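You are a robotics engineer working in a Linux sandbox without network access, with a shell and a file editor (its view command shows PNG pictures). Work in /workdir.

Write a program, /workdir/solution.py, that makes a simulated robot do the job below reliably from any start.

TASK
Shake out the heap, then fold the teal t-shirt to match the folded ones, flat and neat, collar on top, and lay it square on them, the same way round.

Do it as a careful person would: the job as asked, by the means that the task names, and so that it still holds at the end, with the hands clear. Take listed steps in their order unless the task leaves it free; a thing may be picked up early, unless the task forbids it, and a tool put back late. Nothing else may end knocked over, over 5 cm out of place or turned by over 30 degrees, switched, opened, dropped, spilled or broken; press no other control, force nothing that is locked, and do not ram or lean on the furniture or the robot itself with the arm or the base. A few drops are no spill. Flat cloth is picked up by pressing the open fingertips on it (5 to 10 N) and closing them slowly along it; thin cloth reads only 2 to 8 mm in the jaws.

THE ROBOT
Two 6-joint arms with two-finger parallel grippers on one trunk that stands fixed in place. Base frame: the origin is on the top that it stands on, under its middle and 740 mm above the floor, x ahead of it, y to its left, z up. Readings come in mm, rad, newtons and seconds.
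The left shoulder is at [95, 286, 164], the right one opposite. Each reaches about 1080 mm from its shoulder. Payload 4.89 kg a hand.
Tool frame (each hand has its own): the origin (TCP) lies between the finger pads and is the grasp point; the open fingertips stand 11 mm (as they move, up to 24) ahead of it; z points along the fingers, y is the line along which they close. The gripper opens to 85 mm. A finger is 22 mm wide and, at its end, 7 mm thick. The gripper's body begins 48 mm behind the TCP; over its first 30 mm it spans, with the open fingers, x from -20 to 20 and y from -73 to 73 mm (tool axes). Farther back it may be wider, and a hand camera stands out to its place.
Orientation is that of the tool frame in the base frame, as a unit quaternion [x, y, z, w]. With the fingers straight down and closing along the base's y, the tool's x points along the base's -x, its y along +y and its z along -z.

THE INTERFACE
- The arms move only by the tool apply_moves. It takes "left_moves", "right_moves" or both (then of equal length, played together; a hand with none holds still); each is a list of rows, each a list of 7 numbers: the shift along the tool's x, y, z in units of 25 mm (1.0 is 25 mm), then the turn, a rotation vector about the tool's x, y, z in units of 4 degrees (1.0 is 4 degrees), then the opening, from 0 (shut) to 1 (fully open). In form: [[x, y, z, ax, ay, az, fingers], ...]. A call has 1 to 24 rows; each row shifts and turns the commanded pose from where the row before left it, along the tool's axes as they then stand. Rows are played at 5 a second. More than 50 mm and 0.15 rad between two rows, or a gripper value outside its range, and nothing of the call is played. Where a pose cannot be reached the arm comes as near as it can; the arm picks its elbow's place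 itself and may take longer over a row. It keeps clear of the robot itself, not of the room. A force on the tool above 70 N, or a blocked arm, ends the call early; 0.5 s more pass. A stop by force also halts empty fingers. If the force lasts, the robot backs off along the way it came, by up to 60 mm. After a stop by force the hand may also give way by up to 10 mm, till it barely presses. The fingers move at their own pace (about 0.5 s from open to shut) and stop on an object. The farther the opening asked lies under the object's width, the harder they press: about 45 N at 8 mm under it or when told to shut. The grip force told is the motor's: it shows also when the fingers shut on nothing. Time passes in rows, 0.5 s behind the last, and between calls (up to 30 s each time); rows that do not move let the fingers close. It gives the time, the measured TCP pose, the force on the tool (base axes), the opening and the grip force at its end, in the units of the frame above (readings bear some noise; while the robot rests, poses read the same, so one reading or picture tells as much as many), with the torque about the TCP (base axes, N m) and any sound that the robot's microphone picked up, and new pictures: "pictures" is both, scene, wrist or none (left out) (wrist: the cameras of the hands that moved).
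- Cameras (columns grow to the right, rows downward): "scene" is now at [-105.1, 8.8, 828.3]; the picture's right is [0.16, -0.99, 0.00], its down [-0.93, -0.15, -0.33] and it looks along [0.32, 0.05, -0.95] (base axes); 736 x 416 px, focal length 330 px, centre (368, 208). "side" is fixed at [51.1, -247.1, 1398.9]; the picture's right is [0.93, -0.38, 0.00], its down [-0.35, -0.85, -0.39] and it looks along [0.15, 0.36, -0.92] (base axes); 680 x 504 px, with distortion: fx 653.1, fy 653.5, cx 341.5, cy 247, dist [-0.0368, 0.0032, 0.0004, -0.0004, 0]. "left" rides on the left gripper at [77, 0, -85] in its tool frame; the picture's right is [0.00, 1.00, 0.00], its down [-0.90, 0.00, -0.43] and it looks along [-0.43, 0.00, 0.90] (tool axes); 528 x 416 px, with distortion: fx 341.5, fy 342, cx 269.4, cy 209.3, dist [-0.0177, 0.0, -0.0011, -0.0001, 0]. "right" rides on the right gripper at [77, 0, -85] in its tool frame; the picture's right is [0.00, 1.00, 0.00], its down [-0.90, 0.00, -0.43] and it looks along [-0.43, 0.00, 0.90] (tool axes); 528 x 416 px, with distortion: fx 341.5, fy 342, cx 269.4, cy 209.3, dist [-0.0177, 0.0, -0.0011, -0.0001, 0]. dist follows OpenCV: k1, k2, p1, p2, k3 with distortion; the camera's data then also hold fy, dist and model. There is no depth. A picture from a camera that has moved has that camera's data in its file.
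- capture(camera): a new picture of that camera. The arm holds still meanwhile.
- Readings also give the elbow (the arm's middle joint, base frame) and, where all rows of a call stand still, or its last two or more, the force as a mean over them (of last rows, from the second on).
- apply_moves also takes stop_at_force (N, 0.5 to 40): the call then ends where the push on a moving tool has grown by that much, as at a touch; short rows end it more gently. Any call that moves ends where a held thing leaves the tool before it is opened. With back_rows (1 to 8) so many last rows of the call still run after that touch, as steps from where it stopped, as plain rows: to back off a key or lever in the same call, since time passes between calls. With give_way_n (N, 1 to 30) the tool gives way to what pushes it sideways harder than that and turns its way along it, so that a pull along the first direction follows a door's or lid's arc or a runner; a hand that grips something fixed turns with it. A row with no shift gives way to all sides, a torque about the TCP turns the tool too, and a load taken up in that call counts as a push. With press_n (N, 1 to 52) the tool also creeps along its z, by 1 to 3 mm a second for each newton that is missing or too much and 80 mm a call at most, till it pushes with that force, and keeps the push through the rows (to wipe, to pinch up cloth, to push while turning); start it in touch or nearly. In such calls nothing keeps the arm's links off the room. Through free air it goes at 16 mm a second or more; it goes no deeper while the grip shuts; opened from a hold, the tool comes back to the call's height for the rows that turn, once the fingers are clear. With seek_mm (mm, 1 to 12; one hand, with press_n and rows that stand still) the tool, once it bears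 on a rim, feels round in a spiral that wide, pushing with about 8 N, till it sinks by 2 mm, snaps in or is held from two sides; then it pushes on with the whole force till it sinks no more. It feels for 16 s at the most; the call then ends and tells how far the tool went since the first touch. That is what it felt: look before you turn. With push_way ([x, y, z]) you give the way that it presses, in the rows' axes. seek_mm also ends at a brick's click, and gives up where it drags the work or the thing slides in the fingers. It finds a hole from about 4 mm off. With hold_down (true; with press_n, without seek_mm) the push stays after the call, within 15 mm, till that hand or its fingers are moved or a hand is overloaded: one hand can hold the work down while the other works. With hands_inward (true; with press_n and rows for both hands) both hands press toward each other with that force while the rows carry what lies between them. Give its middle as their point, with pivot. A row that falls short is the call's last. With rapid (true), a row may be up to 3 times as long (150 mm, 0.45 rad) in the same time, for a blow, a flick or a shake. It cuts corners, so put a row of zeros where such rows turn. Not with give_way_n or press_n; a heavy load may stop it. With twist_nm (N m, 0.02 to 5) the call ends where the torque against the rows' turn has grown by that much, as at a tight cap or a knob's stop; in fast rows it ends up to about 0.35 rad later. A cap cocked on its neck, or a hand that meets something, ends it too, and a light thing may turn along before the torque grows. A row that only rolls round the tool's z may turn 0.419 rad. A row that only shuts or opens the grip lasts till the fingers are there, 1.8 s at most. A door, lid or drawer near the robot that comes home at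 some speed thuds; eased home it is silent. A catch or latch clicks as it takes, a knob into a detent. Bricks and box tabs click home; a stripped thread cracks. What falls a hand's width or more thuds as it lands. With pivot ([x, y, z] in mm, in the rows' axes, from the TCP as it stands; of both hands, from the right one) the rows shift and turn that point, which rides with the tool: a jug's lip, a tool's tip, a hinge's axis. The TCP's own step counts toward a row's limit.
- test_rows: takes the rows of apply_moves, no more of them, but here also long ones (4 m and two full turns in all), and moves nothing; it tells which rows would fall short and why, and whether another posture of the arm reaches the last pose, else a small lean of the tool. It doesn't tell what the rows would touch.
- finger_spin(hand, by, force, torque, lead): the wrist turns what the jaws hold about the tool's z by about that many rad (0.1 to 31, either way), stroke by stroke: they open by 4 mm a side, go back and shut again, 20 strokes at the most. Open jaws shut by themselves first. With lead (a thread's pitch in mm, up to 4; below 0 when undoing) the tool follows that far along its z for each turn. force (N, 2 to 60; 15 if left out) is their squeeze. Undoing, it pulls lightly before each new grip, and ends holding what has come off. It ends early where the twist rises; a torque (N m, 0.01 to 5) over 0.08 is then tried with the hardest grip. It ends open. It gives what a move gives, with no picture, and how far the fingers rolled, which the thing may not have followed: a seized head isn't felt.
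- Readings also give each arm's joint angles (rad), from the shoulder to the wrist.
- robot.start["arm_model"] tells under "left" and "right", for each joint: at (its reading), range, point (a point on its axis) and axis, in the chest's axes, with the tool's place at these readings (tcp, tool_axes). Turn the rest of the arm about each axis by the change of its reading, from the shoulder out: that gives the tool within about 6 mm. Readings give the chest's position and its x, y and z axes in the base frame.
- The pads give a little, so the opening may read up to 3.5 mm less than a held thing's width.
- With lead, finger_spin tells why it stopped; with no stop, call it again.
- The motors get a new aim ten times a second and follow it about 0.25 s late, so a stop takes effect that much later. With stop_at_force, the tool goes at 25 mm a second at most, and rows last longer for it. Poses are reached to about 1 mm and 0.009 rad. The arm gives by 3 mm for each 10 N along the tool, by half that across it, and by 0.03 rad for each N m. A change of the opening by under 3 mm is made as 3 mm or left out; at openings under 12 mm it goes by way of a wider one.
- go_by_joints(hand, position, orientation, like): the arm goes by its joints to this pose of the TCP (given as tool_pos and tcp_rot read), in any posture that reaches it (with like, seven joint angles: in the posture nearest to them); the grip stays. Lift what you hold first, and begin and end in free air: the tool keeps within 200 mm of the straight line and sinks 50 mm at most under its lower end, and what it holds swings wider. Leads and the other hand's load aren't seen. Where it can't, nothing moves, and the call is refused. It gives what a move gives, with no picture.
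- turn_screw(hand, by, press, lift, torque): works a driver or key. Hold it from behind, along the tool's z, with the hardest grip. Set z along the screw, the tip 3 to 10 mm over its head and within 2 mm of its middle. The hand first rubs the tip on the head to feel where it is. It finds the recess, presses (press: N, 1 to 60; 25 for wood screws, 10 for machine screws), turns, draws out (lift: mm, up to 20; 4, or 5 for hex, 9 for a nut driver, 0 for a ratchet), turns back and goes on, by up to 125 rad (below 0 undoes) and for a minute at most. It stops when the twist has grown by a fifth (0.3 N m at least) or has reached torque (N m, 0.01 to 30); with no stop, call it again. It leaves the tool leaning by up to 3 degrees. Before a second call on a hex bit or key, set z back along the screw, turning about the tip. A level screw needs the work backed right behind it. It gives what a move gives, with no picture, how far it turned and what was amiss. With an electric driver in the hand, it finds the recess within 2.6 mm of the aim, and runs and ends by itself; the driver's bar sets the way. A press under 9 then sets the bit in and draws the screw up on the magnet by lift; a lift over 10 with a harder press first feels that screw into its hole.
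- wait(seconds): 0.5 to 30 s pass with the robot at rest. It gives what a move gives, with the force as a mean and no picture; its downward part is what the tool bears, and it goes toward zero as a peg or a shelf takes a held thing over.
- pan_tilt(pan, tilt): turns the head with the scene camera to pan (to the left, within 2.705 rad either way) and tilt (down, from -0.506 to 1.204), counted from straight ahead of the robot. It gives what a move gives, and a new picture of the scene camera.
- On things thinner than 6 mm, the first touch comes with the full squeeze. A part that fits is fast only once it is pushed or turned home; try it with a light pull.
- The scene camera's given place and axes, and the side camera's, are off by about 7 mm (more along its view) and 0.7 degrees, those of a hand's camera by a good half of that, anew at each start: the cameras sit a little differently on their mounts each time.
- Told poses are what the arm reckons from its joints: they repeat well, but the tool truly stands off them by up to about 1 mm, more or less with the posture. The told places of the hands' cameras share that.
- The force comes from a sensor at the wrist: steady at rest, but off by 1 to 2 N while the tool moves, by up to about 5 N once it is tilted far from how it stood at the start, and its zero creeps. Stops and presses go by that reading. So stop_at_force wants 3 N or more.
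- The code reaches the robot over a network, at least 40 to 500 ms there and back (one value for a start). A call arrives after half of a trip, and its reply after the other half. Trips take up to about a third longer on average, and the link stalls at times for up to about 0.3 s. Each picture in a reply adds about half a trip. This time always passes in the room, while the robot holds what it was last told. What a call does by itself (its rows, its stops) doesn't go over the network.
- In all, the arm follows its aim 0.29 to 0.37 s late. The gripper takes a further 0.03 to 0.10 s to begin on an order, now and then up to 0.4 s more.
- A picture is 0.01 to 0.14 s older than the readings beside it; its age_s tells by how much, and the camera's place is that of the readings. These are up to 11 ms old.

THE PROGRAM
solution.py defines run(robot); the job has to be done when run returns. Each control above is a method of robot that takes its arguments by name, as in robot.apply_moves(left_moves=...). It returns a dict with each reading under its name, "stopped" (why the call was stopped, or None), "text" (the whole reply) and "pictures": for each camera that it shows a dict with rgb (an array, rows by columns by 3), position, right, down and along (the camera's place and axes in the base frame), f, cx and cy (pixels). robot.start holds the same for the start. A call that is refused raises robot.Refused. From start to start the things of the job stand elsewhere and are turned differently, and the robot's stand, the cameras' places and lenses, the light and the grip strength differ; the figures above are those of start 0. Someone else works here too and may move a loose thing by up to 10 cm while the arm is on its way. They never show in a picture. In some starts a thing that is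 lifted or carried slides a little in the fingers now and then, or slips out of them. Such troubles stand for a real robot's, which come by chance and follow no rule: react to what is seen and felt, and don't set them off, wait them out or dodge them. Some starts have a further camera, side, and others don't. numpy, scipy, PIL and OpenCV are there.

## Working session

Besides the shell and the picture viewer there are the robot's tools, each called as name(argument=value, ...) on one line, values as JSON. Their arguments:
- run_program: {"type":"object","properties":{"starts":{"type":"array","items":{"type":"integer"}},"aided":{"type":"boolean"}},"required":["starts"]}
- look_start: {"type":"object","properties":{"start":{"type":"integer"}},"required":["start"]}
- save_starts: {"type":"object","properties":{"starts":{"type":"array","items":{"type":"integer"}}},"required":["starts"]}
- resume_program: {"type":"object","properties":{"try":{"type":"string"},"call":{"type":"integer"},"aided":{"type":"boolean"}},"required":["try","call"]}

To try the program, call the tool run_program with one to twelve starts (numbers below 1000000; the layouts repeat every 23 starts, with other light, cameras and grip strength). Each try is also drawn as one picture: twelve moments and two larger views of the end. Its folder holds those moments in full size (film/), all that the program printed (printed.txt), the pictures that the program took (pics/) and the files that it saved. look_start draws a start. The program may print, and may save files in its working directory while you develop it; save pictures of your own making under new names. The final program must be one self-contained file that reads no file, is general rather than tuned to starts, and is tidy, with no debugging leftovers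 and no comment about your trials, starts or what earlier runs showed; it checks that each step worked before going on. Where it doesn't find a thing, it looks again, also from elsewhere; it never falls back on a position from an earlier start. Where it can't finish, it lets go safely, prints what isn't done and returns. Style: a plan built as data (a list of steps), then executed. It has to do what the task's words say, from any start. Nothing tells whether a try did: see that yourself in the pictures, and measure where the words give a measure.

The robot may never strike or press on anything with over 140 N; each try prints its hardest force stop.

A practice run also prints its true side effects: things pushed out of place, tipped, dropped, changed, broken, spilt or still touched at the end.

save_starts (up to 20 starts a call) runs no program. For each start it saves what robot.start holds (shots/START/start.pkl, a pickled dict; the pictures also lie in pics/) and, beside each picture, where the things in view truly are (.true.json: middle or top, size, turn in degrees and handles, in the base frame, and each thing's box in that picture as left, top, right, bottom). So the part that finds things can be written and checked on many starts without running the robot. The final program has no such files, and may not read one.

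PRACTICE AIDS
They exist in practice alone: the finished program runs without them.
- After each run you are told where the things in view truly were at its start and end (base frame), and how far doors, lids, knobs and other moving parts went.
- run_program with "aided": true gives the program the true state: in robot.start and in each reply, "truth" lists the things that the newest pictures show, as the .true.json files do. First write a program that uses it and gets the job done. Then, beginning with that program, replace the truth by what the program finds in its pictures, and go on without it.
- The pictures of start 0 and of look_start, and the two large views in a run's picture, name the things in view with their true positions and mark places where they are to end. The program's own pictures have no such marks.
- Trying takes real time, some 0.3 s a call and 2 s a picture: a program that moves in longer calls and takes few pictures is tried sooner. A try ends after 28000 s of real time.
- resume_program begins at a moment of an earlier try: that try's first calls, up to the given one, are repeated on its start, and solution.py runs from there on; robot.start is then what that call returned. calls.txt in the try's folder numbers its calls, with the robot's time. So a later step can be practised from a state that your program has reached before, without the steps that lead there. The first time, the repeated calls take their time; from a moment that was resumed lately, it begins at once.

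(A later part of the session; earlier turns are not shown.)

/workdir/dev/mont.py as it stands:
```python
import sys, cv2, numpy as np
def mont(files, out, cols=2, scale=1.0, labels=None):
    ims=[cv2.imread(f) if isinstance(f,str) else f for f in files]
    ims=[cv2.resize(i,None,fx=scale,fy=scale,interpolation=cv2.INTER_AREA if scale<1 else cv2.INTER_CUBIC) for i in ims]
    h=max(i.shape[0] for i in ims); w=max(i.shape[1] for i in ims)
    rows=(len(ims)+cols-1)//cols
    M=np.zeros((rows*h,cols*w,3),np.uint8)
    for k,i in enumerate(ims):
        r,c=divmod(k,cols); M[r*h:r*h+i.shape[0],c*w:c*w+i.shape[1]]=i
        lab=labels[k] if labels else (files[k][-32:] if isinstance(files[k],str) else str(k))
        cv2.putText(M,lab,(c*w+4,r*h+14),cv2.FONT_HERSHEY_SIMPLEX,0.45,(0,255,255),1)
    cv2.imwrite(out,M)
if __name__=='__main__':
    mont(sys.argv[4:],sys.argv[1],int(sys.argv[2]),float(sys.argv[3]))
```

```bash
cd /workdir && cat src/d_see.py src/e_shape.py src/f_plan.py src/g_site.py
```

```text
# ---------------------------------------------------------------- seeing

CELL = 2.0
GRID_X, GRID_Y = np.arange(-300.0, 1000.0, CELL), np.arange(-800.0, 800.0, CELL)
GRID = np.stack(np.meshgrid(GRID_X, GRID_Y, indexing="ij"), -1)
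CORNER = GRID[0, 0]


def project(camera, points):
    """Pixels of points in the base frame; far outside the picture for what the camera cannot see."""
    offset = np.asarray(points, float) - camera["position"]
    depth = offset @ np.asarray(camera["along"])
    x, y = (offset @ np.asarray(camera[axis]) / np.maximum(depth, 1.0) for axis in ("right", "down"))
    k1, k2, p1, p2, k3 = camera.get("dist", [0.0] * 5)
    r2 = x * x + y * y
    radial = 1 + r2 * (k1 + r2 * (k2 + r2 * k3))
    pixels = np.stack([camera["f"] * (x * radial + 2 * p1 * x * y + p2 * (r2 + 2 * x * x)) + camera["cx"],
                       camera.get("fy", camera["f"]) * (y * radial + p1 * (r2 + 2 * y * y) + 2 * p2 * x * y)
                       + camera["cy"]], -1)
    return np.where(((depth < 1) | (r2 > 4))[..., None], -1e4, pixels)


def colours(rgb):
    """Masks of teal cloth, purple print and wood, by ratios that brightness does not change."""
    smooth = cv2.GaussianBlur(rgb.astype(np.float32), (0, 0), 0.8) + 6
    green, blue = np.log(smooth[..., 1] / smooth[..., 0]), np.log(smooth[..., 2] / smooth[..., 1])
    return ((green > 0.14) & (green - 1.3 * blue > 0.27), (blue > 0.28) & (green < -0.05),
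            (green < -0.1) & (blue < -0.2) & (blue < green + 0.12))


def disc(radius):
    return cv2.getStructuringElement(cv2.MORPH_ELLIPSE, (2 * int(round(radius / CELL)) + 1,) * 2)


def grown(mask, radius):
    change = cv2.dilate if radius > 0 else cv2.erode
    return change(mask.astype(np.uint8), disc(abs(radius))) > 0


def area(mask):
    return float(mask.sum()) * CELL ** 2


def blobs(mask):
    """The connected parts of a mask, largest first."""
    count, labels, stats, _ = cv2.connectedComponentsWithStats(mask.astype(np.uint8), connectivity=4)
    return [labels == 1 + k for k in np.argsort(-stats[1:, cv2.CC_STAT_AREA])[:6]]


def sample(grid, points):
    cells = (np.asarray(points, float)[..., :2] - CORNER) / CELL
    return ndimage.map_coordinates(np.asarray(grid, np.float32), np.moveaxis(np.atleast_2d(cells), -1, 0), order=1,
                                   mode="nearest").reshape(cells.shape[:-1])


def filled(polygon):
    cells = np.round((np.asarray(polygon) - CORNER)[:, ::-1] / CELL * 8).astype(np.int32)
    return cv2.fillPoly(np.zeros(GRID.shape[:2], np.uint8), [cells], 1, shift=3) > 0


def depth_in(mask):
    """Signed distance to a mask's edge, positive inside."""
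    inside, outside = (cv2.distanceTransform(m.astype(np.uint8), cv2.DIST_L2, 5) for m in (mask, ~mask))
    return CELL * np.where(mask, inside - 0.5, 0.5 - outside)


def resampled(line, step):
    run = np.concatenate([[0], np.cumsum(norm(np.diff(line, axis=0)))])
    marks = np.linspace(0, run[-1], max(2, int(round(run[-1] / step)) + 1))
    return np.stack([np.interp(marks, run, line[:, k]) for k in range(2)], 1)


def outline(mask, step=CELL):
    """The outer edge of a mask, counter-clockwise seen from above, in even steps."""
    found = max(cv2.findContours(mask.astype(np.uint8), cv2.RETR_EXTERNAL, cv2.CHAIN_APPROX_NONE)[0], key=len)
    line = ndimage.gaussian_filter1d(found[:, 0, ::-1] * CELL + CORNER, 1.2, axis=0, mode="wrap")
    if (line[:, 0] * np.roll(line[:, 1], -1) - line[:, 1] * np.roll(line[:, 0], -1)).sum() < 0:
        line = line[::-1]
    return resampled(np.vstack([line, line[:1]]), step)[:-1]


def robot_cover(arms, name, camera):
    """The pixels of a picture that the robot itself may hide."""
    cover = np.zeros(camera["rgb"].shape[:2], np.uint8)
    bodies = [part(MAST, slice(0, 3))]
    for hand in HANDS:
        links = part(forward(hand, arms.joints(hand))[2], slice(0, 7 if hand == name else 10))
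        bodies.append((links[0][0], links[1][0], links[2]))
        for side in (-1, 1):
            inner = arms.width(hand) / 2 - 1
            finger = [(x * half, side * y, z) for x in (-1, 1) for half, z, reach in ((12, 25 - inner / 3.2, 12), (16, -55, 34))
                      for y in (inner, inner + reach)]
            pixels = project(camera, arms.place(hand) + np.array(finger) @ arms.axes(hand).T)
            if (pixels > -1e4).all():
                cv2.fillConvexPoly(cover, cv2.convexHull(pixels.astype(np.int32)), 1)
    for starts, ends, radii in bodies:
        for start, end, radius in zip(starts, ends, radii):
            balls = np.linspace(start, end, int(norm(end - start) / 12) + 2)
            depths = (balls - camera["position"]) @ np.asarray(camera["along"])
            for pixel, depth, far in zip(project(camera, balls), depths, norm(balls - camera["position"])):
                if pixel[0] > -1e4 and far > 2.2 * radius + 60:
                    cv2.circle(cover, tuple(int(v) for v in pixel), int(camera["f"] * (radius + 2) * far / depth ** 2), 1, -1)
    return cover


class View:
    """A picture laid onto a level plane."""

    def __init__(self, camera, cover, height):
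        self.camera, self.cover = camera, cover
        self.eye = np.asarray(camera["position"], float)
        pixels = project(camera, np.dstack([GRID, np.full(GRID.shape[:2], height)])).astype(np.float32)
        self.rgb = cv2.remap(camera["rgb"], pixels, None, cv2.INTER_LINEAR)
        self.seen = cv2.remap(1 - cover, pixels, None, cv2.INTER_NEAREST) > 0
        self.teal, self.purple, self.wood = (mask & self.seen for mask in colours(self.rgb))

    def level(self, height):
        return View(self.camera, self.cover, height)


REST = {hand: (at((500, 470 * SIDE[hand]), 300), fingers_down(0.0)) for hand in HANDS}


class Eyes(Hands):
    """Looks at places on the table with the cameras."""

    def __init__(self, robot):
        super().__init__(robot)
        self.mounts = {}
        for hand in HANDS:
            camera, (place, axes) = robot.start["pictures"][hand], self.pose(hand)
            self.mounts[hand] = {**camera, "position": axes.T @ (camera["position"] - place),
                                 **{axis: axes.T @ camera[axis] for axis in ("right", "down", "along")}}

    def view(self, name, height=4.0):
        camera = self.picture(name)
        return View(camera, robot_cover(self, name, camera), height)

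    def head_view(self, target, height=4.0):
        toward = np.asarray(target, float) - self.robot.start["pictures"]["scene"]["position"]
        tilt = min(1.2, np.arctan2(-toward[2], norm(toward[:2])))
        camera = self.call("pan_tilt", pan=0.5 * bearing(toward), tilt=float(tilt))["pictures"]["scene"]
        return View(camera, robot_cover(self, "scene", camera), height)

    def lookouts(self, hand, points, other_q):
        """Poses from which a hand's camera sees the points past the arms, and their costs."""
        mount, count = self.mounts[hand], 2500
        middle = (points.min(0) + points.max(0)) / 2
        eyes = middle + self.dice.uniform([-130, -130, 300], [130, 130, 680], (count, 3))
        along = unit(middle + self.dice.uniform(-150, 150, (count, 3)) * [1, 1, 0] - eyes)
        right = unit(np.cross(along, np.c_[heading(self.dice.uniform(-np.pi, np.pi, count)).T, np.zeros(count)]))
        axes = np.stack([right, np.cross(along, right), along], -1) @ np.array([mount[k] for k in ("right", "down", "along")])
        axes = Rotation.from_matrix(axes).as_matrix()
        places = eyes - axes @ mount["position"]
        u, v = np.moveaxis(project(mount, (points - places[:, None]) @ axes), -1, 0)
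        rows, columns = mount["rgb"].shape[:2]
        tip_u, tip_v = project(mount, [13, 38, 14])
        hidden = (v > tip_v - 6) & (abs(u - mount["cx"]) > tip_u - mount["cx"] - 6)
        cost = 20 * (hidden | (u < 6) | (v < 6) | (u > columns - 6) | (v > rows - 6)).mean(1)
        cost += (eyes[:, 2] - middle[2]) / 500 + 3 * norm((eyes - middle)[:, :2]) / (eyes[:, 2] - middle[2])
        best = np.argsort(cost)[:400]
        places, axes, eyes, cost = places[best], axes[best], eyes[best], cost[best]
        q = inverse(hand, places, axes)
        links, others = forward(hand, np.nan_to_num(q))[2], forward(OTHER[hand], other_q)[2]
        cost += shortfall(np.minimum(own_room(hand, q), gap(links, others) - ARMS_APART)) + 0.08 * np.nan_to_num(norm(q - self.joints(hand)))
        for point in points:
            ray = (eyes[:, None], point[None, None], np.zeros(1))
            cost += 20 / len(points) * (np.min([gap(ray, part(links, slice(0, 7))), gap(ray, others), gap(ray, MAST)], 0) < 0)
        return places, axes, cost

    def look(self, points, height=4.0):
        """A view of points on the table from above; both hands end open."""
        points, options = np.c_[points, np.full(len(points), height)], []
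        for hand in HANDS:
            places, axes, cost = self.lookouts(hand, points, inverse(OTHER[hand], *REST[OTHER[hand]]))
            options += [(cost[k], hand, (places[k], axes[k])) for k in np.argsort(cost)[:3]]
        for _, hand, pose in sorted(options, key=lambda option: option[0]):
            try:
                self.travel({hand: pose, OTHER[hand]: REST[OTHER[hand]]}, opening=dict.fromkeys(HANDS, 1.0), rest=1)
                return self.view(hand, height)
            except Trouble:
                continue
        raise Trouble("no place to look from")


# ---------------------------------------------------------------- the shirt's shape

# Half of the flat shirt's edge as (along, across) in mm, from the back of the neck to the hem.
HALF_EDGE = np.array([[218, 0], [222, 30], [234, 52], [214, 100], [194, 147], [174, 190], [122, 262],
                      [42, 213], [48, 173], [-100, 166], [-234, 164], [-234, 0]], float)
EDGE = np.vstack([HALF_EDGE, HALF_EDGE[-2:0:-1] * [1, -1]])


class Frame:
    """A place and a direction on the table; its points are (along, across)."""

    def __init__(self, origin, angle):
        self.origin, self.angle = np.asarray(origin, float)[:2], float(angle)
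        self.axes = np.array([heading(angle), perp(heading(angle))])

    def __call__(self, points):
        return self.origin + np.asarray(points, float) @ self.axes

    def local(self, points):
        return (np.asarray(points, float)[..., :2] - self.origin) @ self.axes.T


def fit_edge(depth, model, frame, scale=8.0):
    """The frame near the given one that puts the model's points on a mask's edge, and their misses."""
    def misses(guess):
        return sample(depth, Frame(guess[:2], guess[2] / 200)(model))

    best = optimize.least_squares(misses, [*frame.origin, 200 * frame.angle], loss="cauchy", f_scale=scale,
                                  diff_step=None, x_scale=10.0, max_nfev=40)
    return Frame(best.x[:2], best.x[2] / 200), best.fun


# ---------------------------------------------------------------- planning what the hands do together

ASIDE = {hand: (at((230, 770 * SIDE[hand]), 330), fingers_down(0.9 * SIDE[hand])) for hand in HANDS}
PINCH_LEANS = np.array([0.0, 0.15, -0.15, 0.3, -0.3, 0.45, -0.45, 0.6, -0.6])


def plan_ways(ways, keep_off=None, hands=None):
    """Shares out ways, each a pinch and the stations after it as (tip, yaw, lean), among the hands.

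    Returns the cost and the poses for each hand, in the order of the ways."""
    best = (np.inf, None)
    idle = {hand: inverse(hand, *ASIDE[hand])[0] for hand in HANDS}
    for order in [hands] if hands else itertools.permutations(HANDS, len(ways)):
        for flips in itertools.product((0.0, np.pi), repeat=len(ways)):
            total, poses = 0.0, {hand: [] for hand in order}
            for k, wishes in enumerate(zip(*ways)):
                wishes = {hand: (tip, yaw + flip, lean) for hand, flip, (tip, yaw, lean) in zip(order, flips, wishes)}
                offsets = {hand: LEANS if k else np.outer(PINCH_LEANS, heading(wish[1])) for hand, wish in wishes.items()}
                station, cost = settle_poses(wishes, idle, offsets, keep_off)
                total += cost
                if cost >= 10 or total >= best[0]:
                    break
                for hand in order:
                    poses[hand].append(station[hand])
            else:
                q = {hand: inverse(hand, *through([(stops[0][0] + 50 * UP, stops[0][1])] + stops, 5))
                     for hand, stops in poses.items()}
                room = min(own_room(hand, track).min() for hand, track in q.items())
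                room = min(room, room_between(*(q.get(hand, idle[hand]) for hand in HANDS)).min())
                total += sum(0.02 * np.abs(track[:, 5]).max() for track in q.values())
                if room > 3 and total < best[0] and all(np.abs(np.diff(track, axis=0)).max() < 2 for track in q.values()):
                    best = (total, poses)
    return best


# ---------------------------------------------------------------- the table and the pile

PILE_HALF, PILE_TOP = np.array([122.0, 107.0]), 50.0
BOARD_HALF = np.array([150.0, 128.0])
PRINT_AT = 35.0
CORNERS = np.array([[1, 1], [-1, 1], [-1, -1], [1, -1]], float)


def rim(half, step=40.0):
    return resampled(CORNERS[[0, 1, 2, 3, 0]] * half, step)[:-1]


def solid(view):
    """Cloth with its print, without specks."""
    return grown(grown(ndimage.binary_fill_holes(grown(view.teal | view.purple, 4)), -8), 4)


def find_table(view):
    """Signed distance to the edge of the wooden top that the robot stands on."""
    near = view.wood & (norm(GRID) < 330)
    if area(near) < 2e4:
        raise Trouble("the table is not seen")
    ratios = np.diff(np.log(cv2.GaussianBlur(view.rgb.astype(np.float32), (0, 0), 1.5) + 6), axis=-1)
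    like = view.seen & (norm(ratios - np.median(ratios[near], axis=0)) < 0.13)
    top = max(blobs(grown(grown(like, -5), 5)), key=lambda blob: area(blob & near))
    return depth_in(hull(top))


def find_pile(view):
    """The frame of the pile, its first axis from the collar to the fold, or None."""
    cloth, best = solid(view), (0.7, None)
    inside = np.vstack([rim(PILE_HALF - 18), rim(PILE_HALF / 2)])
    inner, outer = cloth + 0.6 * ~view.seen, (view.seen & ~cloth) + 0.6 * ~view.seen
    for mark in blobs(grown(grown(view.purple, 5), -5)):
        for angle in np.radians(np.arange(0, 360, 4)) if area(mark) > 1500 else ():
            frame = Frame(GRID[mark].mean(0) - PRINT_AT * heading(angle), angle)
            score = sample(inner, frame(inside)).mean() * sample(outer, frame(rim(PILE_HALF + 24))).mean()
            if score > best[0]:
                best = (score, frame)
    return best[1]


def hull(mask):
    return filled(cv2.convexHull(GRID[mask].astype(np.float32))[:, 0])


def measure_pile(view):
    """The pile's frame from a close view, or None."""
    rough = find_pile(view)
    if rough is None:
        return None
    cloth = blobs(solid(view) & filled(rough(CORNERS * (PILE_HALF + 20))))[0]
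    frame, misses = fit_edge(depth_in(hull(cloth)), rim(PILE_HALF - 3, 8.0), rough)
    return frame if np.median(np.abs(misses)) < 8 else None
```

```bash
cd /workdir && cat dev/dbg.py dev/tail.py dev/mk.sh dev/x_base.py dev/x_fold.py dev/e8.py dev/lib.py dev/mock.py dev/show.py dev/oshow.py dev/wshow.py dev/e7.py dev/e10.py
```

```text
import time as _time, pickle as _pickle
_T0 = _time.time(); _LOG = open("log.txt", "w"); _N = [0]
def log(*a):
    print(*[np.round(x, 1).tolist() if isinstance(x, np.ndarray) else round(x, 2) if isinstance(x, float) else x for x in a], file=_LOG, flush=True)
_call = Arms.call
def _logged(self, control, **arguments):
    import sys
    r = _call(self, control, **arguments); _N[0] += 1
    f = sys._getframe(1); names = []
    while f and len(names) < 6:
        if f.f_code.co_name not in ("send", "play", "run", "<module>", "picture", "<dictcomp>", "<listcomp>"): names.append(f.f_code.co_name)
        if f.f_code.co_name == "run": break
        f = f.f_back
    s = f"#{_N[0]} t={r['clock']:.1f} real={_time.time()-_T0:.0f} cpu={_time.process_time():.1f} {control} {arguments.get('camera','')} {'<'.join(names[:3])}"
    if control != "capture":
        for h in HANDS:
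            if h + "_moves" in arguments or control == "wait":
                s += f" | {h[0]} {np.round(r[h+'_tool_pos']).astype(int).tolist()} F{r[h+'_ft_force']} w{r[h+'_width']}"
    if r["stopped"]: s += " STOP " + r["stopped"][:90]
    log(s)
    for c, p in (r.get("pictures") or {}).items():
        _pickle.dump(dict(p, state={k: v for k, v in r.items() if k not in ("pictures", "text")}), open(f"p{_N[0]:03d}_{c}.pkl", "wb"))
    t = truth(r)
    if t and r.get("pictures"): log("     truth", t["own_corners"], "neck", t["neck"], "open", t["lies_open"], "top", t["top_z"])
    return r
Arms.call = _logged
def truth(r, name="teal t-shirt"):
    T = r.get("truth") or []
    for t in (T if isinstance(T, list) else T["things"]):
        if t["name"] == name: return t

_run = run
def run(robot):
    try:
        _run(robot)
    except Exception:
        import traceback
        log(traceback.format_exc()); print("EXC", traceback.format_exc().strip().splitlines()[-1])
#!/bin/bash
cd /workdir; cat src/[a-y]_*.py dev/dbg.py "$@" dev/tail.py > solution.py; python3 -m py_compile solution.py && date
import os, re
D = np.radians
START = int(re.findall(r"start(\d+)", os.getcwd() + "start11")[0])
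def goodyaw(h, xy, yaw):
    want = bearing(np.asarray(xy) - SHOULDER[h][:2]) + SIDE[h] * 0.3
    return yaw if abs(wrap(yaw - want)) <= np.pi / 2 else yaw + np.pi
def pinch(A, spots, w=45, press=7, z=6, fix=True):
    spots = {h: (xy, goodyaw(h, xy, y) if fix else y) for h, (xy, y) in spots.items()}
    offs = {h: np.outer([0, .15, -.15, .3, -.3, .45, -.45, .6, -.6], heading(y)) for h, (xy, y) in spots.items()}
    low = A.poses_for({h: (at(xy, z), y, (0, 0)) for h, (xy, y) in spots.items()}, offsets=offs)
    A.travel({h: (p + 50 * UP, R) for h, (p, R) in low.items()}, opening={h: w / 85 for h in spots})
    A.go({h: [low[h]] for h in spots})
    A.send({h: [[0] * 6 + [w / 85]] * 2 + [[0] * 7] for h in spots}, press_n=press)
def corners(A, tilt=1.05):
    A.call("pan_tilt", pan=0, tilt=tilt); return np.array(truth(A.now)["own_corners"])
def parkpose(h): return (at((560, 520 * SIDE[h]), 300), fingers_down(0))
def park(A, hands=HANDS):
    A.travel({h: parkpose(h) for h in hands}, opening={h: 1 for h in hands})
def inl(h, a): return np.array([0.3, -SIDE[h]]) * a
def lay(A, x0, x1, drop, yaws, lean=0.5, z=14):
    y = {h: A.tip(h)[1] - 3 * SIDE[h] for h in HANDS}; s = np.sign(x1 - x0)
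    A.carry({h: [(at((x0, y[h]), drop + 10), yaws[h], inl(h, .2)), (at((x0 + 0.45 * (x1 - x0), y[h]), 0.4 * drop), yaws[h], inl(h, .2)), (at((x1, y[h]), z), yaws[h], inl(h, .05) + [-lean * s, 0])] for h in HANDS})
def release(A, hands=HANDS):
    A.grip({h: 0.4 for h in hands})
    A.shift({h: 60 * UP - 50 * A.axes(h)[:, 2] for h in hands}, speed=400)
def box(c, hx, hy): return np.array(c) + np.array([[sx * hx, sy * hy] for sx in (-1, -.5, 0, .5, 1) for sy in (-1, -.5, 0, .5, 1) if max(abs(sx), abs(sy)) == 1 and (sx > -.4 or abs(sy) < 1 or hy < 200)])
def look(A, c, hx=260, hy=280, z=4.0):
    v = A.look(box(c, hx, hy), z)
    m = ndimage.binary_fill_holes(max(blobs(grown(grown(v.teal | v.purple, 4), -4)), key=lambda b: sample(depth_in(b), c)))
    log("area", area(m))
    return v, m
def to_diagonal(A, hold, C, x1):
    c = np.array(truth(A.robot.start)["centre"][:2]); free = OTHER[hold]
    A.travel({hold: (at(c, 120), fingers_down(-0.8 * SIDE[hold])), free: (at((520, 330 * SIDE[free]), 300), fingers_down(-0.5 * SIDE[free]))}, opening={hold: 0.45})
    A.shift({hold: -60 * UP}); A.grip({hold: 0})
    for k in range(2):
        free = OTHER[hold]; d = np.array([0.3, 0.95 * SIDE[hold]]); T = C - 60 * d; yw = -0.8 * SIDE[hold]
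        A.carry({hold: [(at(T, 400), yw, inl(hold, .2)), (at(T, 590), yw, inl(hold, .4))]}, speed=450)
        P = corners(A, 0.7); i = np.argmin(P[:, 2]) if k == 0 else np.argmin(P[:2, 2]); length = 590 - P[i, 2]; log("length", length)
        A.carry({hold: [(at(T, length - 10), yw, inl(hold, .3)), (at(T + 200 * d, length - 200), yw, inl(hold, .3))]})
        P = corners(A)
        pinch(A, {free: (P[i, :2] + 8 * d, bearing(d) + np.pi / 2 * (k == 1))})
        if k == 0:
            A.send({free: [[0, 0, -1.8, 0, 0, 0, 0]] * 3, hold: [[0] * 6 + [1]] * 3})
            A.travel({hold: (at(C + [150, 380 * SIDE[hold]], 330), fingers_down(-0.5 * SIDE[hold]))})
            hold = free
    yaws = {h: A.yaw(h) for h in HANDS}
    A.carry({h: [(at((330, C[1] + 190 * SIDE[h]), 380), yaws[h], inl(h, .3))] for h in HANDS}, speed=350)
    lay(A, x1 - 300, x1, 320, yaws); release(A)
def shake(A, kind):
    def rows(h, steps): return [list(A.axes(h).T @ np.array(s, float) / 25) + [0, 0, 0, 0] for s in steps]
    if kind == 1: steps = [[0, 0, 70], [0, 0, 0], [0, 0, -70], [0, 0, 0]] * 2
    if kind == 2: steps = [[90, 0, 30], [0, 0, 0], [-90, 0, -30], [0, 0, 0]] * 2
    A.send({h: rows(h, steps + [[0, 0, 0]] * 3) for h in HANDS}, rapid=True)
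BODY = np.vstack([resampled(np.array([[30, 171], [-234, 164], [-234, -164], [30, -171.]]), 12),
                  resampled(np.vstack([HALF_EDGE[4:0:-1], HALF_EDGE[:5] * [1, -1]]), 12)])
def take(A, ways, w=42, press=7, hands=None):
    cost, poses = plan_ways(ways, hands=hands); log("cost", cost, poses and list(poses))
    if poses is None: raise Trouble("no plan")
    goals = dict(ASIDE); goals.update({h: (p[0][0] + 50 * UP, p[0][1]) for h, p in poses.items()})
    A.travel(goals, opening={h: w / 85 for h in poses})
    A.go({h: [p[0]] for h, p in poses.items()})
    A.send({h: [[0] * 6 + [w / 85]] * 2 + [[0] * 7] for h in poses}, press_n=press)
    return {h: p[1:] for h, p in poses.items()}
def over(start, end, yaw, z1, lean, hs=0.36, z0=6):
    d = unit(end - start); L = norm(end - start)
    return [(at(start, z0), yaw, (0, 0))] + [(at(start + d * L * u, z), yaw, -d * lean * l) for u, z, l in
            ((0.17, 0.7 * hs * L + 6, -0.2), (0.5, hs * L + 6, 0.2), (0.8, 0.6 * hs * L + z1, 0.7), (1.0, z1, 1.0))]
def leave(way, d, rel):
    tip, yaw, lean = way[-1]
    if rel == 0: return way + [(tip + at(d * 2, 0), yaw, lean), (tip + at(d * 25, 65), yaw, lean)]
    return way + [(tip + at(d * 24, 0), yaw, lean), (tip + at(d * 24, 70), yaw, lean)]
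def letgo(A, poses, rel, w=0.4):
    A.go({h: [p[-2]] for h, p in poses.items()}, opening={h: w for h in poses}, speed=50)
    A.go({h: [p[-1]] for h, p in poses.items()})
def side_fold(A, F, L, sg, rel, half=104):
    P = F.local(L) * [1, sg]
    hem = P[np.argmax(P @ [-1, 1])]; edge = P[(abs(P[:, 0] - hem[0] - 25) < 12) & (P[:, 1] > 0), 1].mean()
    ax = unit([-0.52, 0.85]); S = P[(P[:, 0] > -20) & (P[:, 1] > 0)]; end = S[S @ ax > (S @ ax).max() - 18].mean(0)
    grips = [end - [0, 14], np.array([hem[0] + 22, edge - 8])]; log("grips", grips)
    short = 8 if rel == 0 else 16
    ways = [over(F(g * [1, sg]), F([g[0], sg * (2 * half - g[1] + short)]), F.angle, 16 if rel == 0 else 12, 0.6 if rel == 0 else 0.0) for g in grips]
    poses = take(A, [leave(w, -sg * F.axes[1], rel) for w in ways]); A.go({h: p[:-2] for h, p in poses.items()}, speed=140); letgo(A, poses, rel)
def half_fold(A, F, L, rel):
    P = F.local(L); top = P[:, 0].max(); ways = []
    for sg in (1, -1):
        Q = P * [1, sg]; side = Q[(Q[:, 1] > 0) & (abs(Q[:, 0] + 190) < 25), 1].mean(); hem = Q[(abs(Q[:, 1] - side + 30) < 12) & (Q[:, 0] < 0), 0].mean()
        g = np.array([hem + 9, sg * (side - 24)]); log("hem", g, top)
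        ways.append(over(F(g), F([top - 35, g[1]]), F.angle + np.pi / 2, 26 if rel == 0 else 22, 0.6 if rel == 0 else 0.0))
    poses = take(A, [leave(w, F.axes[0], rel) for w in ways]); A.go({h: p[:-2] for h, p in poses.items()}, speed=160); letgo(A, poses, rel)
def transfer(A, F, L, G, two, rel, w=60):
    P = F.local(L); mid = (P[:, 1].max() + P[:, 1].min()) / 2; ways = []
    turn = wrap(G.angle - F.angle); M = Frame(G.origin, G.angle)
    for s in ((80, -80) if two else (0,)):
        fold = P[(abs(P[:, 1] - mid - s) < 15) & (P[:, 0] < 110), 0].mean(); g = F([fold + 14, mid + s]); y0 = F.angle + np.pi / 2; y1 = y0 + turn; d = G.axes[0]
        lean = 0.6 if rel == 0 else 0.0; e = 122 - (8 if rel == 0 else 16)
        ways.append([(at(g, 22), y0, (0, 0)), (at(g + 60 * F.axes[0], 170), y0, (0, 0)), (at(g + 110 * F.axes[0], 340), y0, (0, 0)),
                     (at(G([-150, s]), 330), y1, (0, 0)), (at(G([-120, s]), 280), y1, (0, 0)), (at(G([-30, s]), 190), y1, -d * lean * 0.3), (at(G([60, s]), 110), y1, -d * lean * 0.7), (at(G([e, s]), 68), y1, -d * lean)])
    poses = take(A, [leave(y, G.axes[0], rel) for y in ways], w=w)
    A.go({h: p[:3] for h, p in poses.items()}, speed=180); corners(A, 0.85)
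    A.go({h: p[3:-2] for h, p in poses.items()}, speed=120); letgo(A, poses, rel, 0.6)
def fold_all(A, c, rel, two, pile):
    v, m = look(A, c); F, miss = fit_edge(depth_in(m), BODY, Frame(c, 0)); log("fit", F.origin, F.angle, np.abs(miss).mean())
    side_fold(A, F, outline(m), -1, rel)
    side_fold(A, F, outline(m), 1, rel)
    v, m = look(A, F.origin, 260, 180, 8)
    half_fold(A, F, outline(m), rel)
    v, m = look(A, F([117, 0]), 160, 160, 12)
    transfer(A, F, outline(m), pile, two, rel)
    look(A, pile.origin, 170, 170, 65)
PILES = {0: (539.0, 343.0, 25.0), 1: (312.0, 255.0, 102.0), 2: (428.0, 330.0, 32.0), 3: (432.0, 304.0, 36.0), 4: (279.0, 285.0, 88.0), 5: (193.0, 215.0, 87.0), 6: (168.0, -214.0, -101.0), 7: (459.0, 195.0, 27.0), 8: (516.0, 322.0, 38.0), 9: (521.0, 280.0, 58.0), 10: (334.0, 252.0, 72.0), 11: (391.0, 395.0, 98.0), 12: (320.0, 317.0, 77.0), 13: (359.0, 317.0, 79.0), 14: (311.0, 369.0, 66.0), 15: (435.0, 225.0, 52.0), 16: (356.0, 333.0, 96.0), 17: (433.0, 185.0, 43.0), 18: (310.0, 472.0, 111.0), 19: (483.0, 198.0, 49.0), 20: (370.0, 362.0, 115.0), 21: (345.0, 370.0, 66.0), 22: (182.0, -212.0, -98.0)}
def true_pile():
    x, y, yaw = PILES[START % 23]; return Frame((x, y), D(yaw - 90))
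def run(robot):
    k = [11, 12, 14, 37, 4, 20, 34, 35, 60, 57, 58, 43].index(START)
    rel = k % 2; two = (k // 2) % 2; log("variant", rel, two)
    A = Eyes(robot); C = np.array([350., -60.])
    to_diagonal(A, "left", C, 520)
    v, m = look(A, (360, -60), 220, 260); L = outline(m); N = np.array(truth(A.now)["neck"][:2]); i = np.argmin(norm(L - N)); n = len(L)
    S = []
    for sg in (1, -1):
        j = i + sg * int(180 / CELL); t = unit(L[(j + 8) % n] - L[(j - 8) % n]); S.append((L[j % n] + 8 * perp(t), bearing(t)))
    S.sort(key=lambda s: -s[0][1]); log("spots", S)
    pinch(A, dict(zip(HANDS, S)), w=42)
    sep = A.tip("left") - A.tip("right"); turn = np.pi / 2 - bearing(sep); yaws = {h: A.yaw(h) + turn for h in HANDS}; half = norm(sep) / 2
    yaws = {h: np.pi / 2 * np.sign(np.sin(yaws[h])) for h in HANDS}
    A.carry({h: [(A.tip(h) + 150 * UP, A.yaw(h), inl(h, .1)), (at((330, -60 + (half - 15) * SIDE[h]), 500), yaws[h], inl(h, .3))] for h in HANDS}, speed=350)
    shake(A, 2)
    A.shift({h: [0, 40 * SIDE[h], 0] for h in HANDS}, stop_at_force=3, speed=40); log("span", 2 * half, norm(A.tip("left") - A.tip("right")))
    x1 = {11: 545, 12: 575, 14: 570, 4: 555, 20: 530}[START % 23]
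    lay(A, x1 - 420, x1, 440, yaws); release(A)
    fold_all(A, (x1 - 178, -60), rel, two, true_pile())
import glob,sys,pickle,json
sys.path.insert(0,'/workdir/dev')
exec(''.join(open(f).read() for f in sorted(glob.glob('/workdir/src/[a-y]_*.py'))))
PILES = {0: (539.0, 343.0, 25.0), 1: (312.0, 255.0, 102.0), 2: (428.0, 330.0, 32.0), 3: (432.0, 304.0, 36.0), 4: (279.0, 285.0, 88.0), 5: (193.0, 215.0, 87.0), 6: (168.0, -214.0, -101.0), 7: (459.0, 195.0, 27.0), 8: (516.0, 322.0, 38.0), 9: (521.0, 280.0, 58.0), 10: (334.0, 252.0, 72.0), 11: (391.0, 395.0, 98.0), 12: (320.0, 317.0, 77.0), 13: (359.0, 317.0, 79.0), 14: (311.0, 369.0, 66.0), 15: (435.0, 225.0, 52.0), 16: (356.0, 333.0, 96.0), 17: (433.0, 185.0, 43.0), 18: (310.0, 472.0, 111.0), 19: (483.0, 198.0, 49.0), 20: (370.0, 362.0, 115.0), 21: (345.0, 370.0, 66.0), 22: (182.0, -212.0, -98.0)}
def pile_of(n): x,y,a=PILES[n%23]; return Frame((x,y),np.radians(a-90))
from mont import mont
class _R: pass
def load(f,z=4.0):
    p=pickle.load(open(f,'rb')); r=_R(); r.start=p['state']; return View(p,robot_cover(Hands(r),f.split('_')[-1][:-4],p),z)
def px(P): return np.round((np.asarray(P)[...,:2]-CORNER)[...,::-1]/CELL).astype(np.int32)
def draw(im,P,col=(0,0,255),closed=True): cv2.polylines(im,[px(P)],closed,col,1)
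def crop(im,x0,x1,y0,y1):
    (a,b),(c,d)=px([[x0,y0],[x1,y1]]); return im[max(b,0):d,max(a,0):c][::-1,::-1].copy()
def edge(im,m,col): cv2.drawContours(im,cv2.findContours(m.astype(np.uint8),cv2.RETR_LIST,cv2.CHAIN_APPROX_NONE)[0],-1,col,1)
def site_of(n):
    import os
    f=f'/workdir/runs/014_start{n}/p002_scene.pkl'
    if os.path.exists(f): v=load(f,0.)
    else:
        s=pickle.load(open(f'/workdir/shots/{n}/start.pkl','rb')); r=_R(); r.start=s; p=s['pictures']['scene']; v=View(p,robot_cover(Hands(r),'scene',p),0.)
    return v,find_table(v),pile_of(n)
"""Kinematic stand-in for the robot: checks that a program's calls are well formed and feasible."""
import sys, os, pickle, json, runpy, numpy as np
sys.path.insert(0,'/workdir/src')
from a_kin import *
class Mock:
    class Refused(Exception): pass
    def __init__(s, n, truths=None):
        s.start=pickle.load(open(f'/workdir/shots/{n}/start.pkl','rb')); s.st=dict(s.start); s.truths=truths or []
        s.start['truth']=json.load(open(f'/workdir/shots/{n}/pics/000_scene.true.json'))['things']; s.st['truth']=s.start['truth']
    def out(s,**k): return {**s.st,'pictures':{},**k}
    def apply_moves(s,**k):
        lim=3 if k.get('rapid') else 1
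        for h in HANDS:
            rows=k.get(h+'_moves')
            if not rows: continue
            assert len(rows)<=24
            p=np.array(s.st[h+'_tool_pos'],float); R=Rotation.from_quat(s.st[h+'_tcp_rot']).as_matrix()
            for r in rows:
                r=np.array(r); assert norm(r[:3])*25<=50*lim and np.radians(norm(r[3:6])*4)<=0.15*lim and 0<=r[6]<=1, r
                p=p+R@r[:3]*25; R=R@spin(np.radians(r[3:6]*4))
            q=inverse(h,p,R)[0]
            s.st.update({h+'_tool_pos':p.tolist(),h+'_tcp_rot':Rotation.from_matrix(R).as_quat().tolist(),h+'_joint angles':np.insert(q,2,0).tolist(),h+'_width':max(4.5,85*rows[-1][6])})
            n=len(rows)
        s.st['clock']+=0.7+0.2*n
        return s.out()
    def capture(s,camera): return {'pictures':{camera:s.start['pictures'][camera]},'stopped':None}
    def pan_tilt(s,pan,tilt):
        s.st['clock']+=1.4
        if s.truths:
            c,nk=s.truths.pop(0); s.st['truth']=[dict(name='teal t-shirt',own_corners=c,neck=nk,centre=np.mean(c,0).tolist(),lies_open=0,top_z=0)]
        return s.out(pictures={'scene':s.start['pictures']['scene']})
    def wait(s,seconds): s.st['clock']+=seconds; return s.out()
if __name__=='__main__':
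    os.makedirs('/tmp/mock',exist_ok=True); os.chdir('/tmp/mock')
    T=eval(open(sys.argv[2]).read()) if len(sys.argv)>2 else None
    runpy.run_path('/workdir/solution.py')['run'](Mock(int(sys.argv[1]),T))
    print(''.join(open('log.txt').readlines()[-12:]))
import sys,glob,pickle,cv2,re,os
sys.path.insert(0,'/workdir/dev')
from mont import mont
# usage: show.py cols scale run:calls ...   calls: comma list or a-b
cols,scale=int(sys.argv[1]),float(sys.argv[2]); ims=[];labs=[]
for spec in sys.argv[3:]:
    run,calls=spec.split(':')
    for d in sorted(glob.glob('/workdir/runs/'+run)):
        fs=sorted(glob.glob(d+'/p[0-9]*.pkl'))
        sel=[]
        for c in calls.split(','):
            if c.startswith('-'): sel+=fs[int(c):][:1]; continue
            m=re.match(r'(\d+)(?:-(\d+))?([a-z]*)',c); a=int(m[1]); b=int(m[2] or a)
            sel+=[f for f in fs if a<=int(os.path.basename(f)[1:4])<=b and m[3] in os.path.basename(f)[4:]]
        for f in sel:
            im=pickle.load(open(f,'rb'))['rgb'][...,::-1]
            if im.shape[1]>700: im=im[:,104:632]
            ims.append(im.copy()); labs.append(os.path.basename(d)+' '+os.path.basename(f)[1:-4])
mont(ims,'/workdir/dev/a.png',cols,scale,labs)
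import sys,glob,pickle,cv2,re,os
sys.path.insert(0,'/workdir/dev')
from mont import mont; from util import *
# usage: oshow.py cols res x0,x1,y0,y1 run:calls ...
cols,res=int(sys.argv[1]),float(sys.argv[2]); x0,x1,y0,y1=map(float,sys.argv[3].split(',')); ims=[];labs=[]
for spec in sys.argv[4:]:
    run,calls=spec.split(':')
    for d in sorted(glob.glob('/workdir/runs/'+run)):
        fs=sorted(glob.glob(d+'/p[0-9]*.pkl')); sel=[]
        for c in calls.split(','):
            if c.startswith('-'): sel+=fs[int(c):][:1]; continue
            m=re.match(r'(\d+)(?:-(\d+))?([a-z]*)',c); a=int(m[1]); b=int(m[2] or a)
            sel+=[f for f in fs if a<=int(os.path.basename(f)[1:4])<=b and m[3] in os.path.basename(f)[4:]]
        for f in sel:
            p=pickle.load(open(f,'rb')); im=ortho(p,float(os.environ.get('Z',5)),x0,x1,y0,y1,res)
            T=p['state'].get('truth') or []
            for t in (T if isinstance(T,list) else T['things']):
                if t['name']=='teal t-shirt':
                    for k,P in enumerate(t['own_corners']+[t['neck']]):
                        cv2.drawMarker(im,(int((y1-P[1])/res),int((x1-P[0])/res)),[(0,0,255),(0,0,255),(0,255,255),(0,255,255),(255,0,255)][k],cv2.MARKER_CROSS,10,1)
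            ims.append(im); labs.append(os.path.basename(d)+' '+os.path.basename(f)[1:-4])
mont(ims,'/workdir/dev/a.png',cols,1,labs)
import sys,glob,pickle,cv2,re,os
sys.path.insert(0,'/workdir/dev')
from mont import mont; from util import *
# usage: wshow.py cols res half picks run...   picks: indices into the wrist pictures; centred on the true shirt
cols,res,half=int(sys.argv[1]),float(sys.argv[2]),float(sys.argv[3]); picks=[int(k) for k in sys.argv[4].split(',')]; ims=[];labs=[]
for run in sys.argv[5:]:
    for d in sorted(glob.glob('/workdir/runs/'+run)):
        fs=sorted(glob.glob(d+'/p[0-9]*_left.pkl')+glob.glob(d+'/p[0-9]*_right.pkl'))
        for k in picks:
            if k>=len(fs) or -k>len(fs): ims.append(np.zeros((10,10,3),np.uint8)); labs.append(''); continue
            p=pickle.load(open(fs[k],'rb')); T=p['state'].get('truth') or []
            t=[t for t in (T if isinstance(T,list) else T['things']) if t['name']=='teal t-shirt']
            c=t[0]['centre'] if t else p.get('target',[350,0,5])
            im=ortho(p,c[2],c[0]-half,c[0]+half,c[1]-half,c[1]+half,res)
            if t:
                for j,P in enumerate(t[0]['own_corners']+[t[0]['neck']]):
                    cv2.drawMarker(im,(int((c[1]+half-P[1])/res),int((c[0]+half-P[0])/res)),[(0,0,255),(0,0,255),(0,255,255),(0,255,255),(255,0,255)][j],cv2.MARKER_CROSS,8,1)
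            ims.append(im); labs.append(os.path.basename(d)[4:]+' '+os.path.basename(fs[k])[1:4]+(f" z{t[0]['top_z']:.0f} o{t[0]['lies_open']}" if t else ''))
mont(ims,'/workdir/dev/a.png',cols,1,labs)
def run(robot):
    st = robot.start
    if not st.get("pictures") or "left" not in st["pictures"]:
        st["pictures"] = {c: robot.capture(camera=c)["pictures"][c] for c in ("left", "right", "scene")}
    A = Eyes(robot)
    look(A, (390, -50))
def run(robot):
    A = Eyes(robot)
    A.travel(ASIDE)
    v = A.head_view((300, 0, 0), 0.0)
    table = find_table(v); G = find_pile(v.level(45)); T = true_pile()
    if G is None: print("no pile"); G = T
    w = A.look(G(rim(PILE_HALF + 30, 60)), 45.0); H = measure_pile(w, G)
    print(np.round(T.local(G.origin)), round(np.degrees(wrap(G.angle - T.angle))), np.round(T.local(H.origin)), round(np.degrees(wrap(H.angle - T.angle)), 1))
```

View /workdir/start0/pics/000_scene.png

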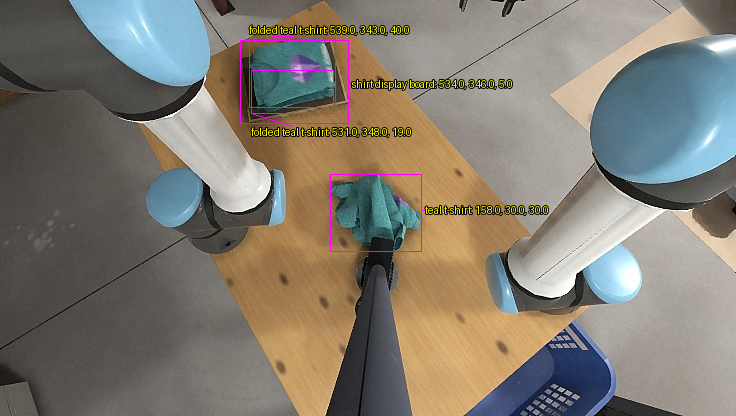

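View /workdir/dev/a.png

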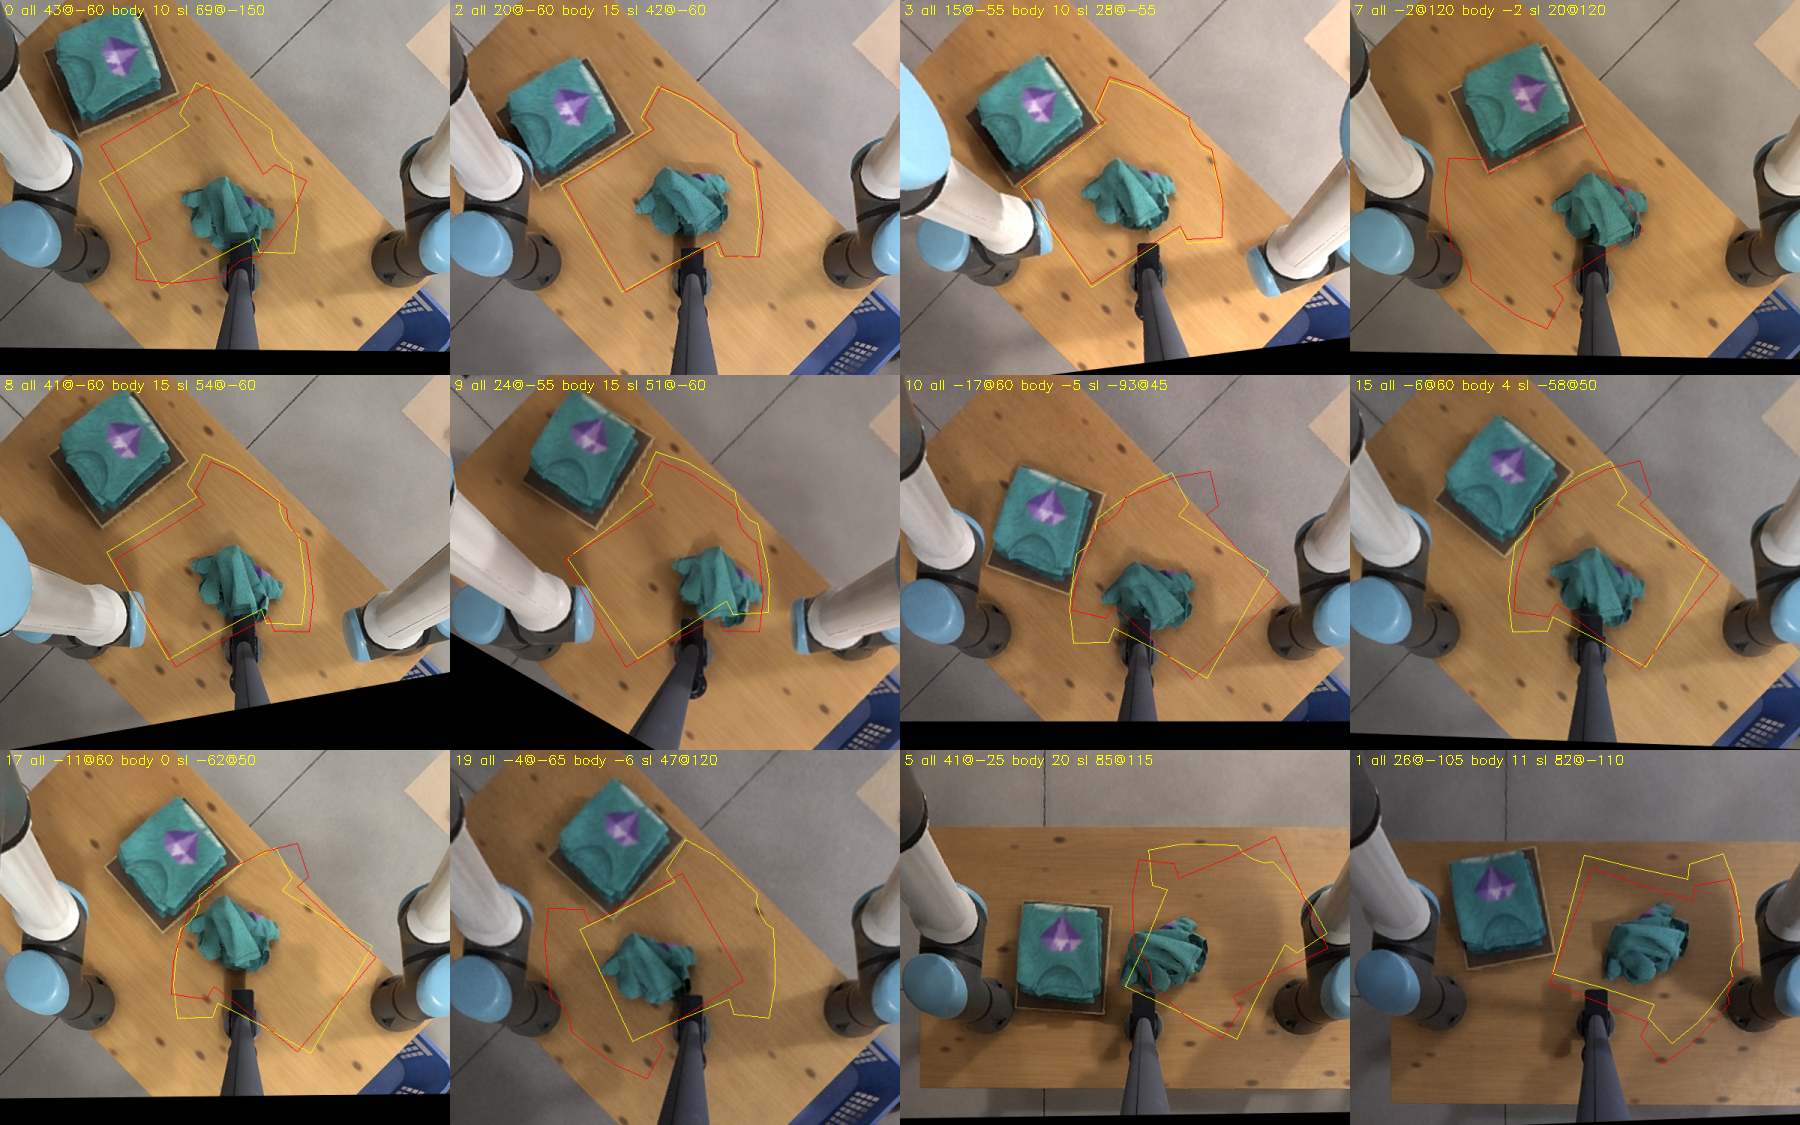

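```bash
cd /workdir && python3 dev/wshow.py 6 2 300 0 '009_*' '012_*' && cp dev/a.png dev/b.png && python3 dev/wshow.py 6 2 300 1 '009_*' '012_*'
```

```text
(no output)
```

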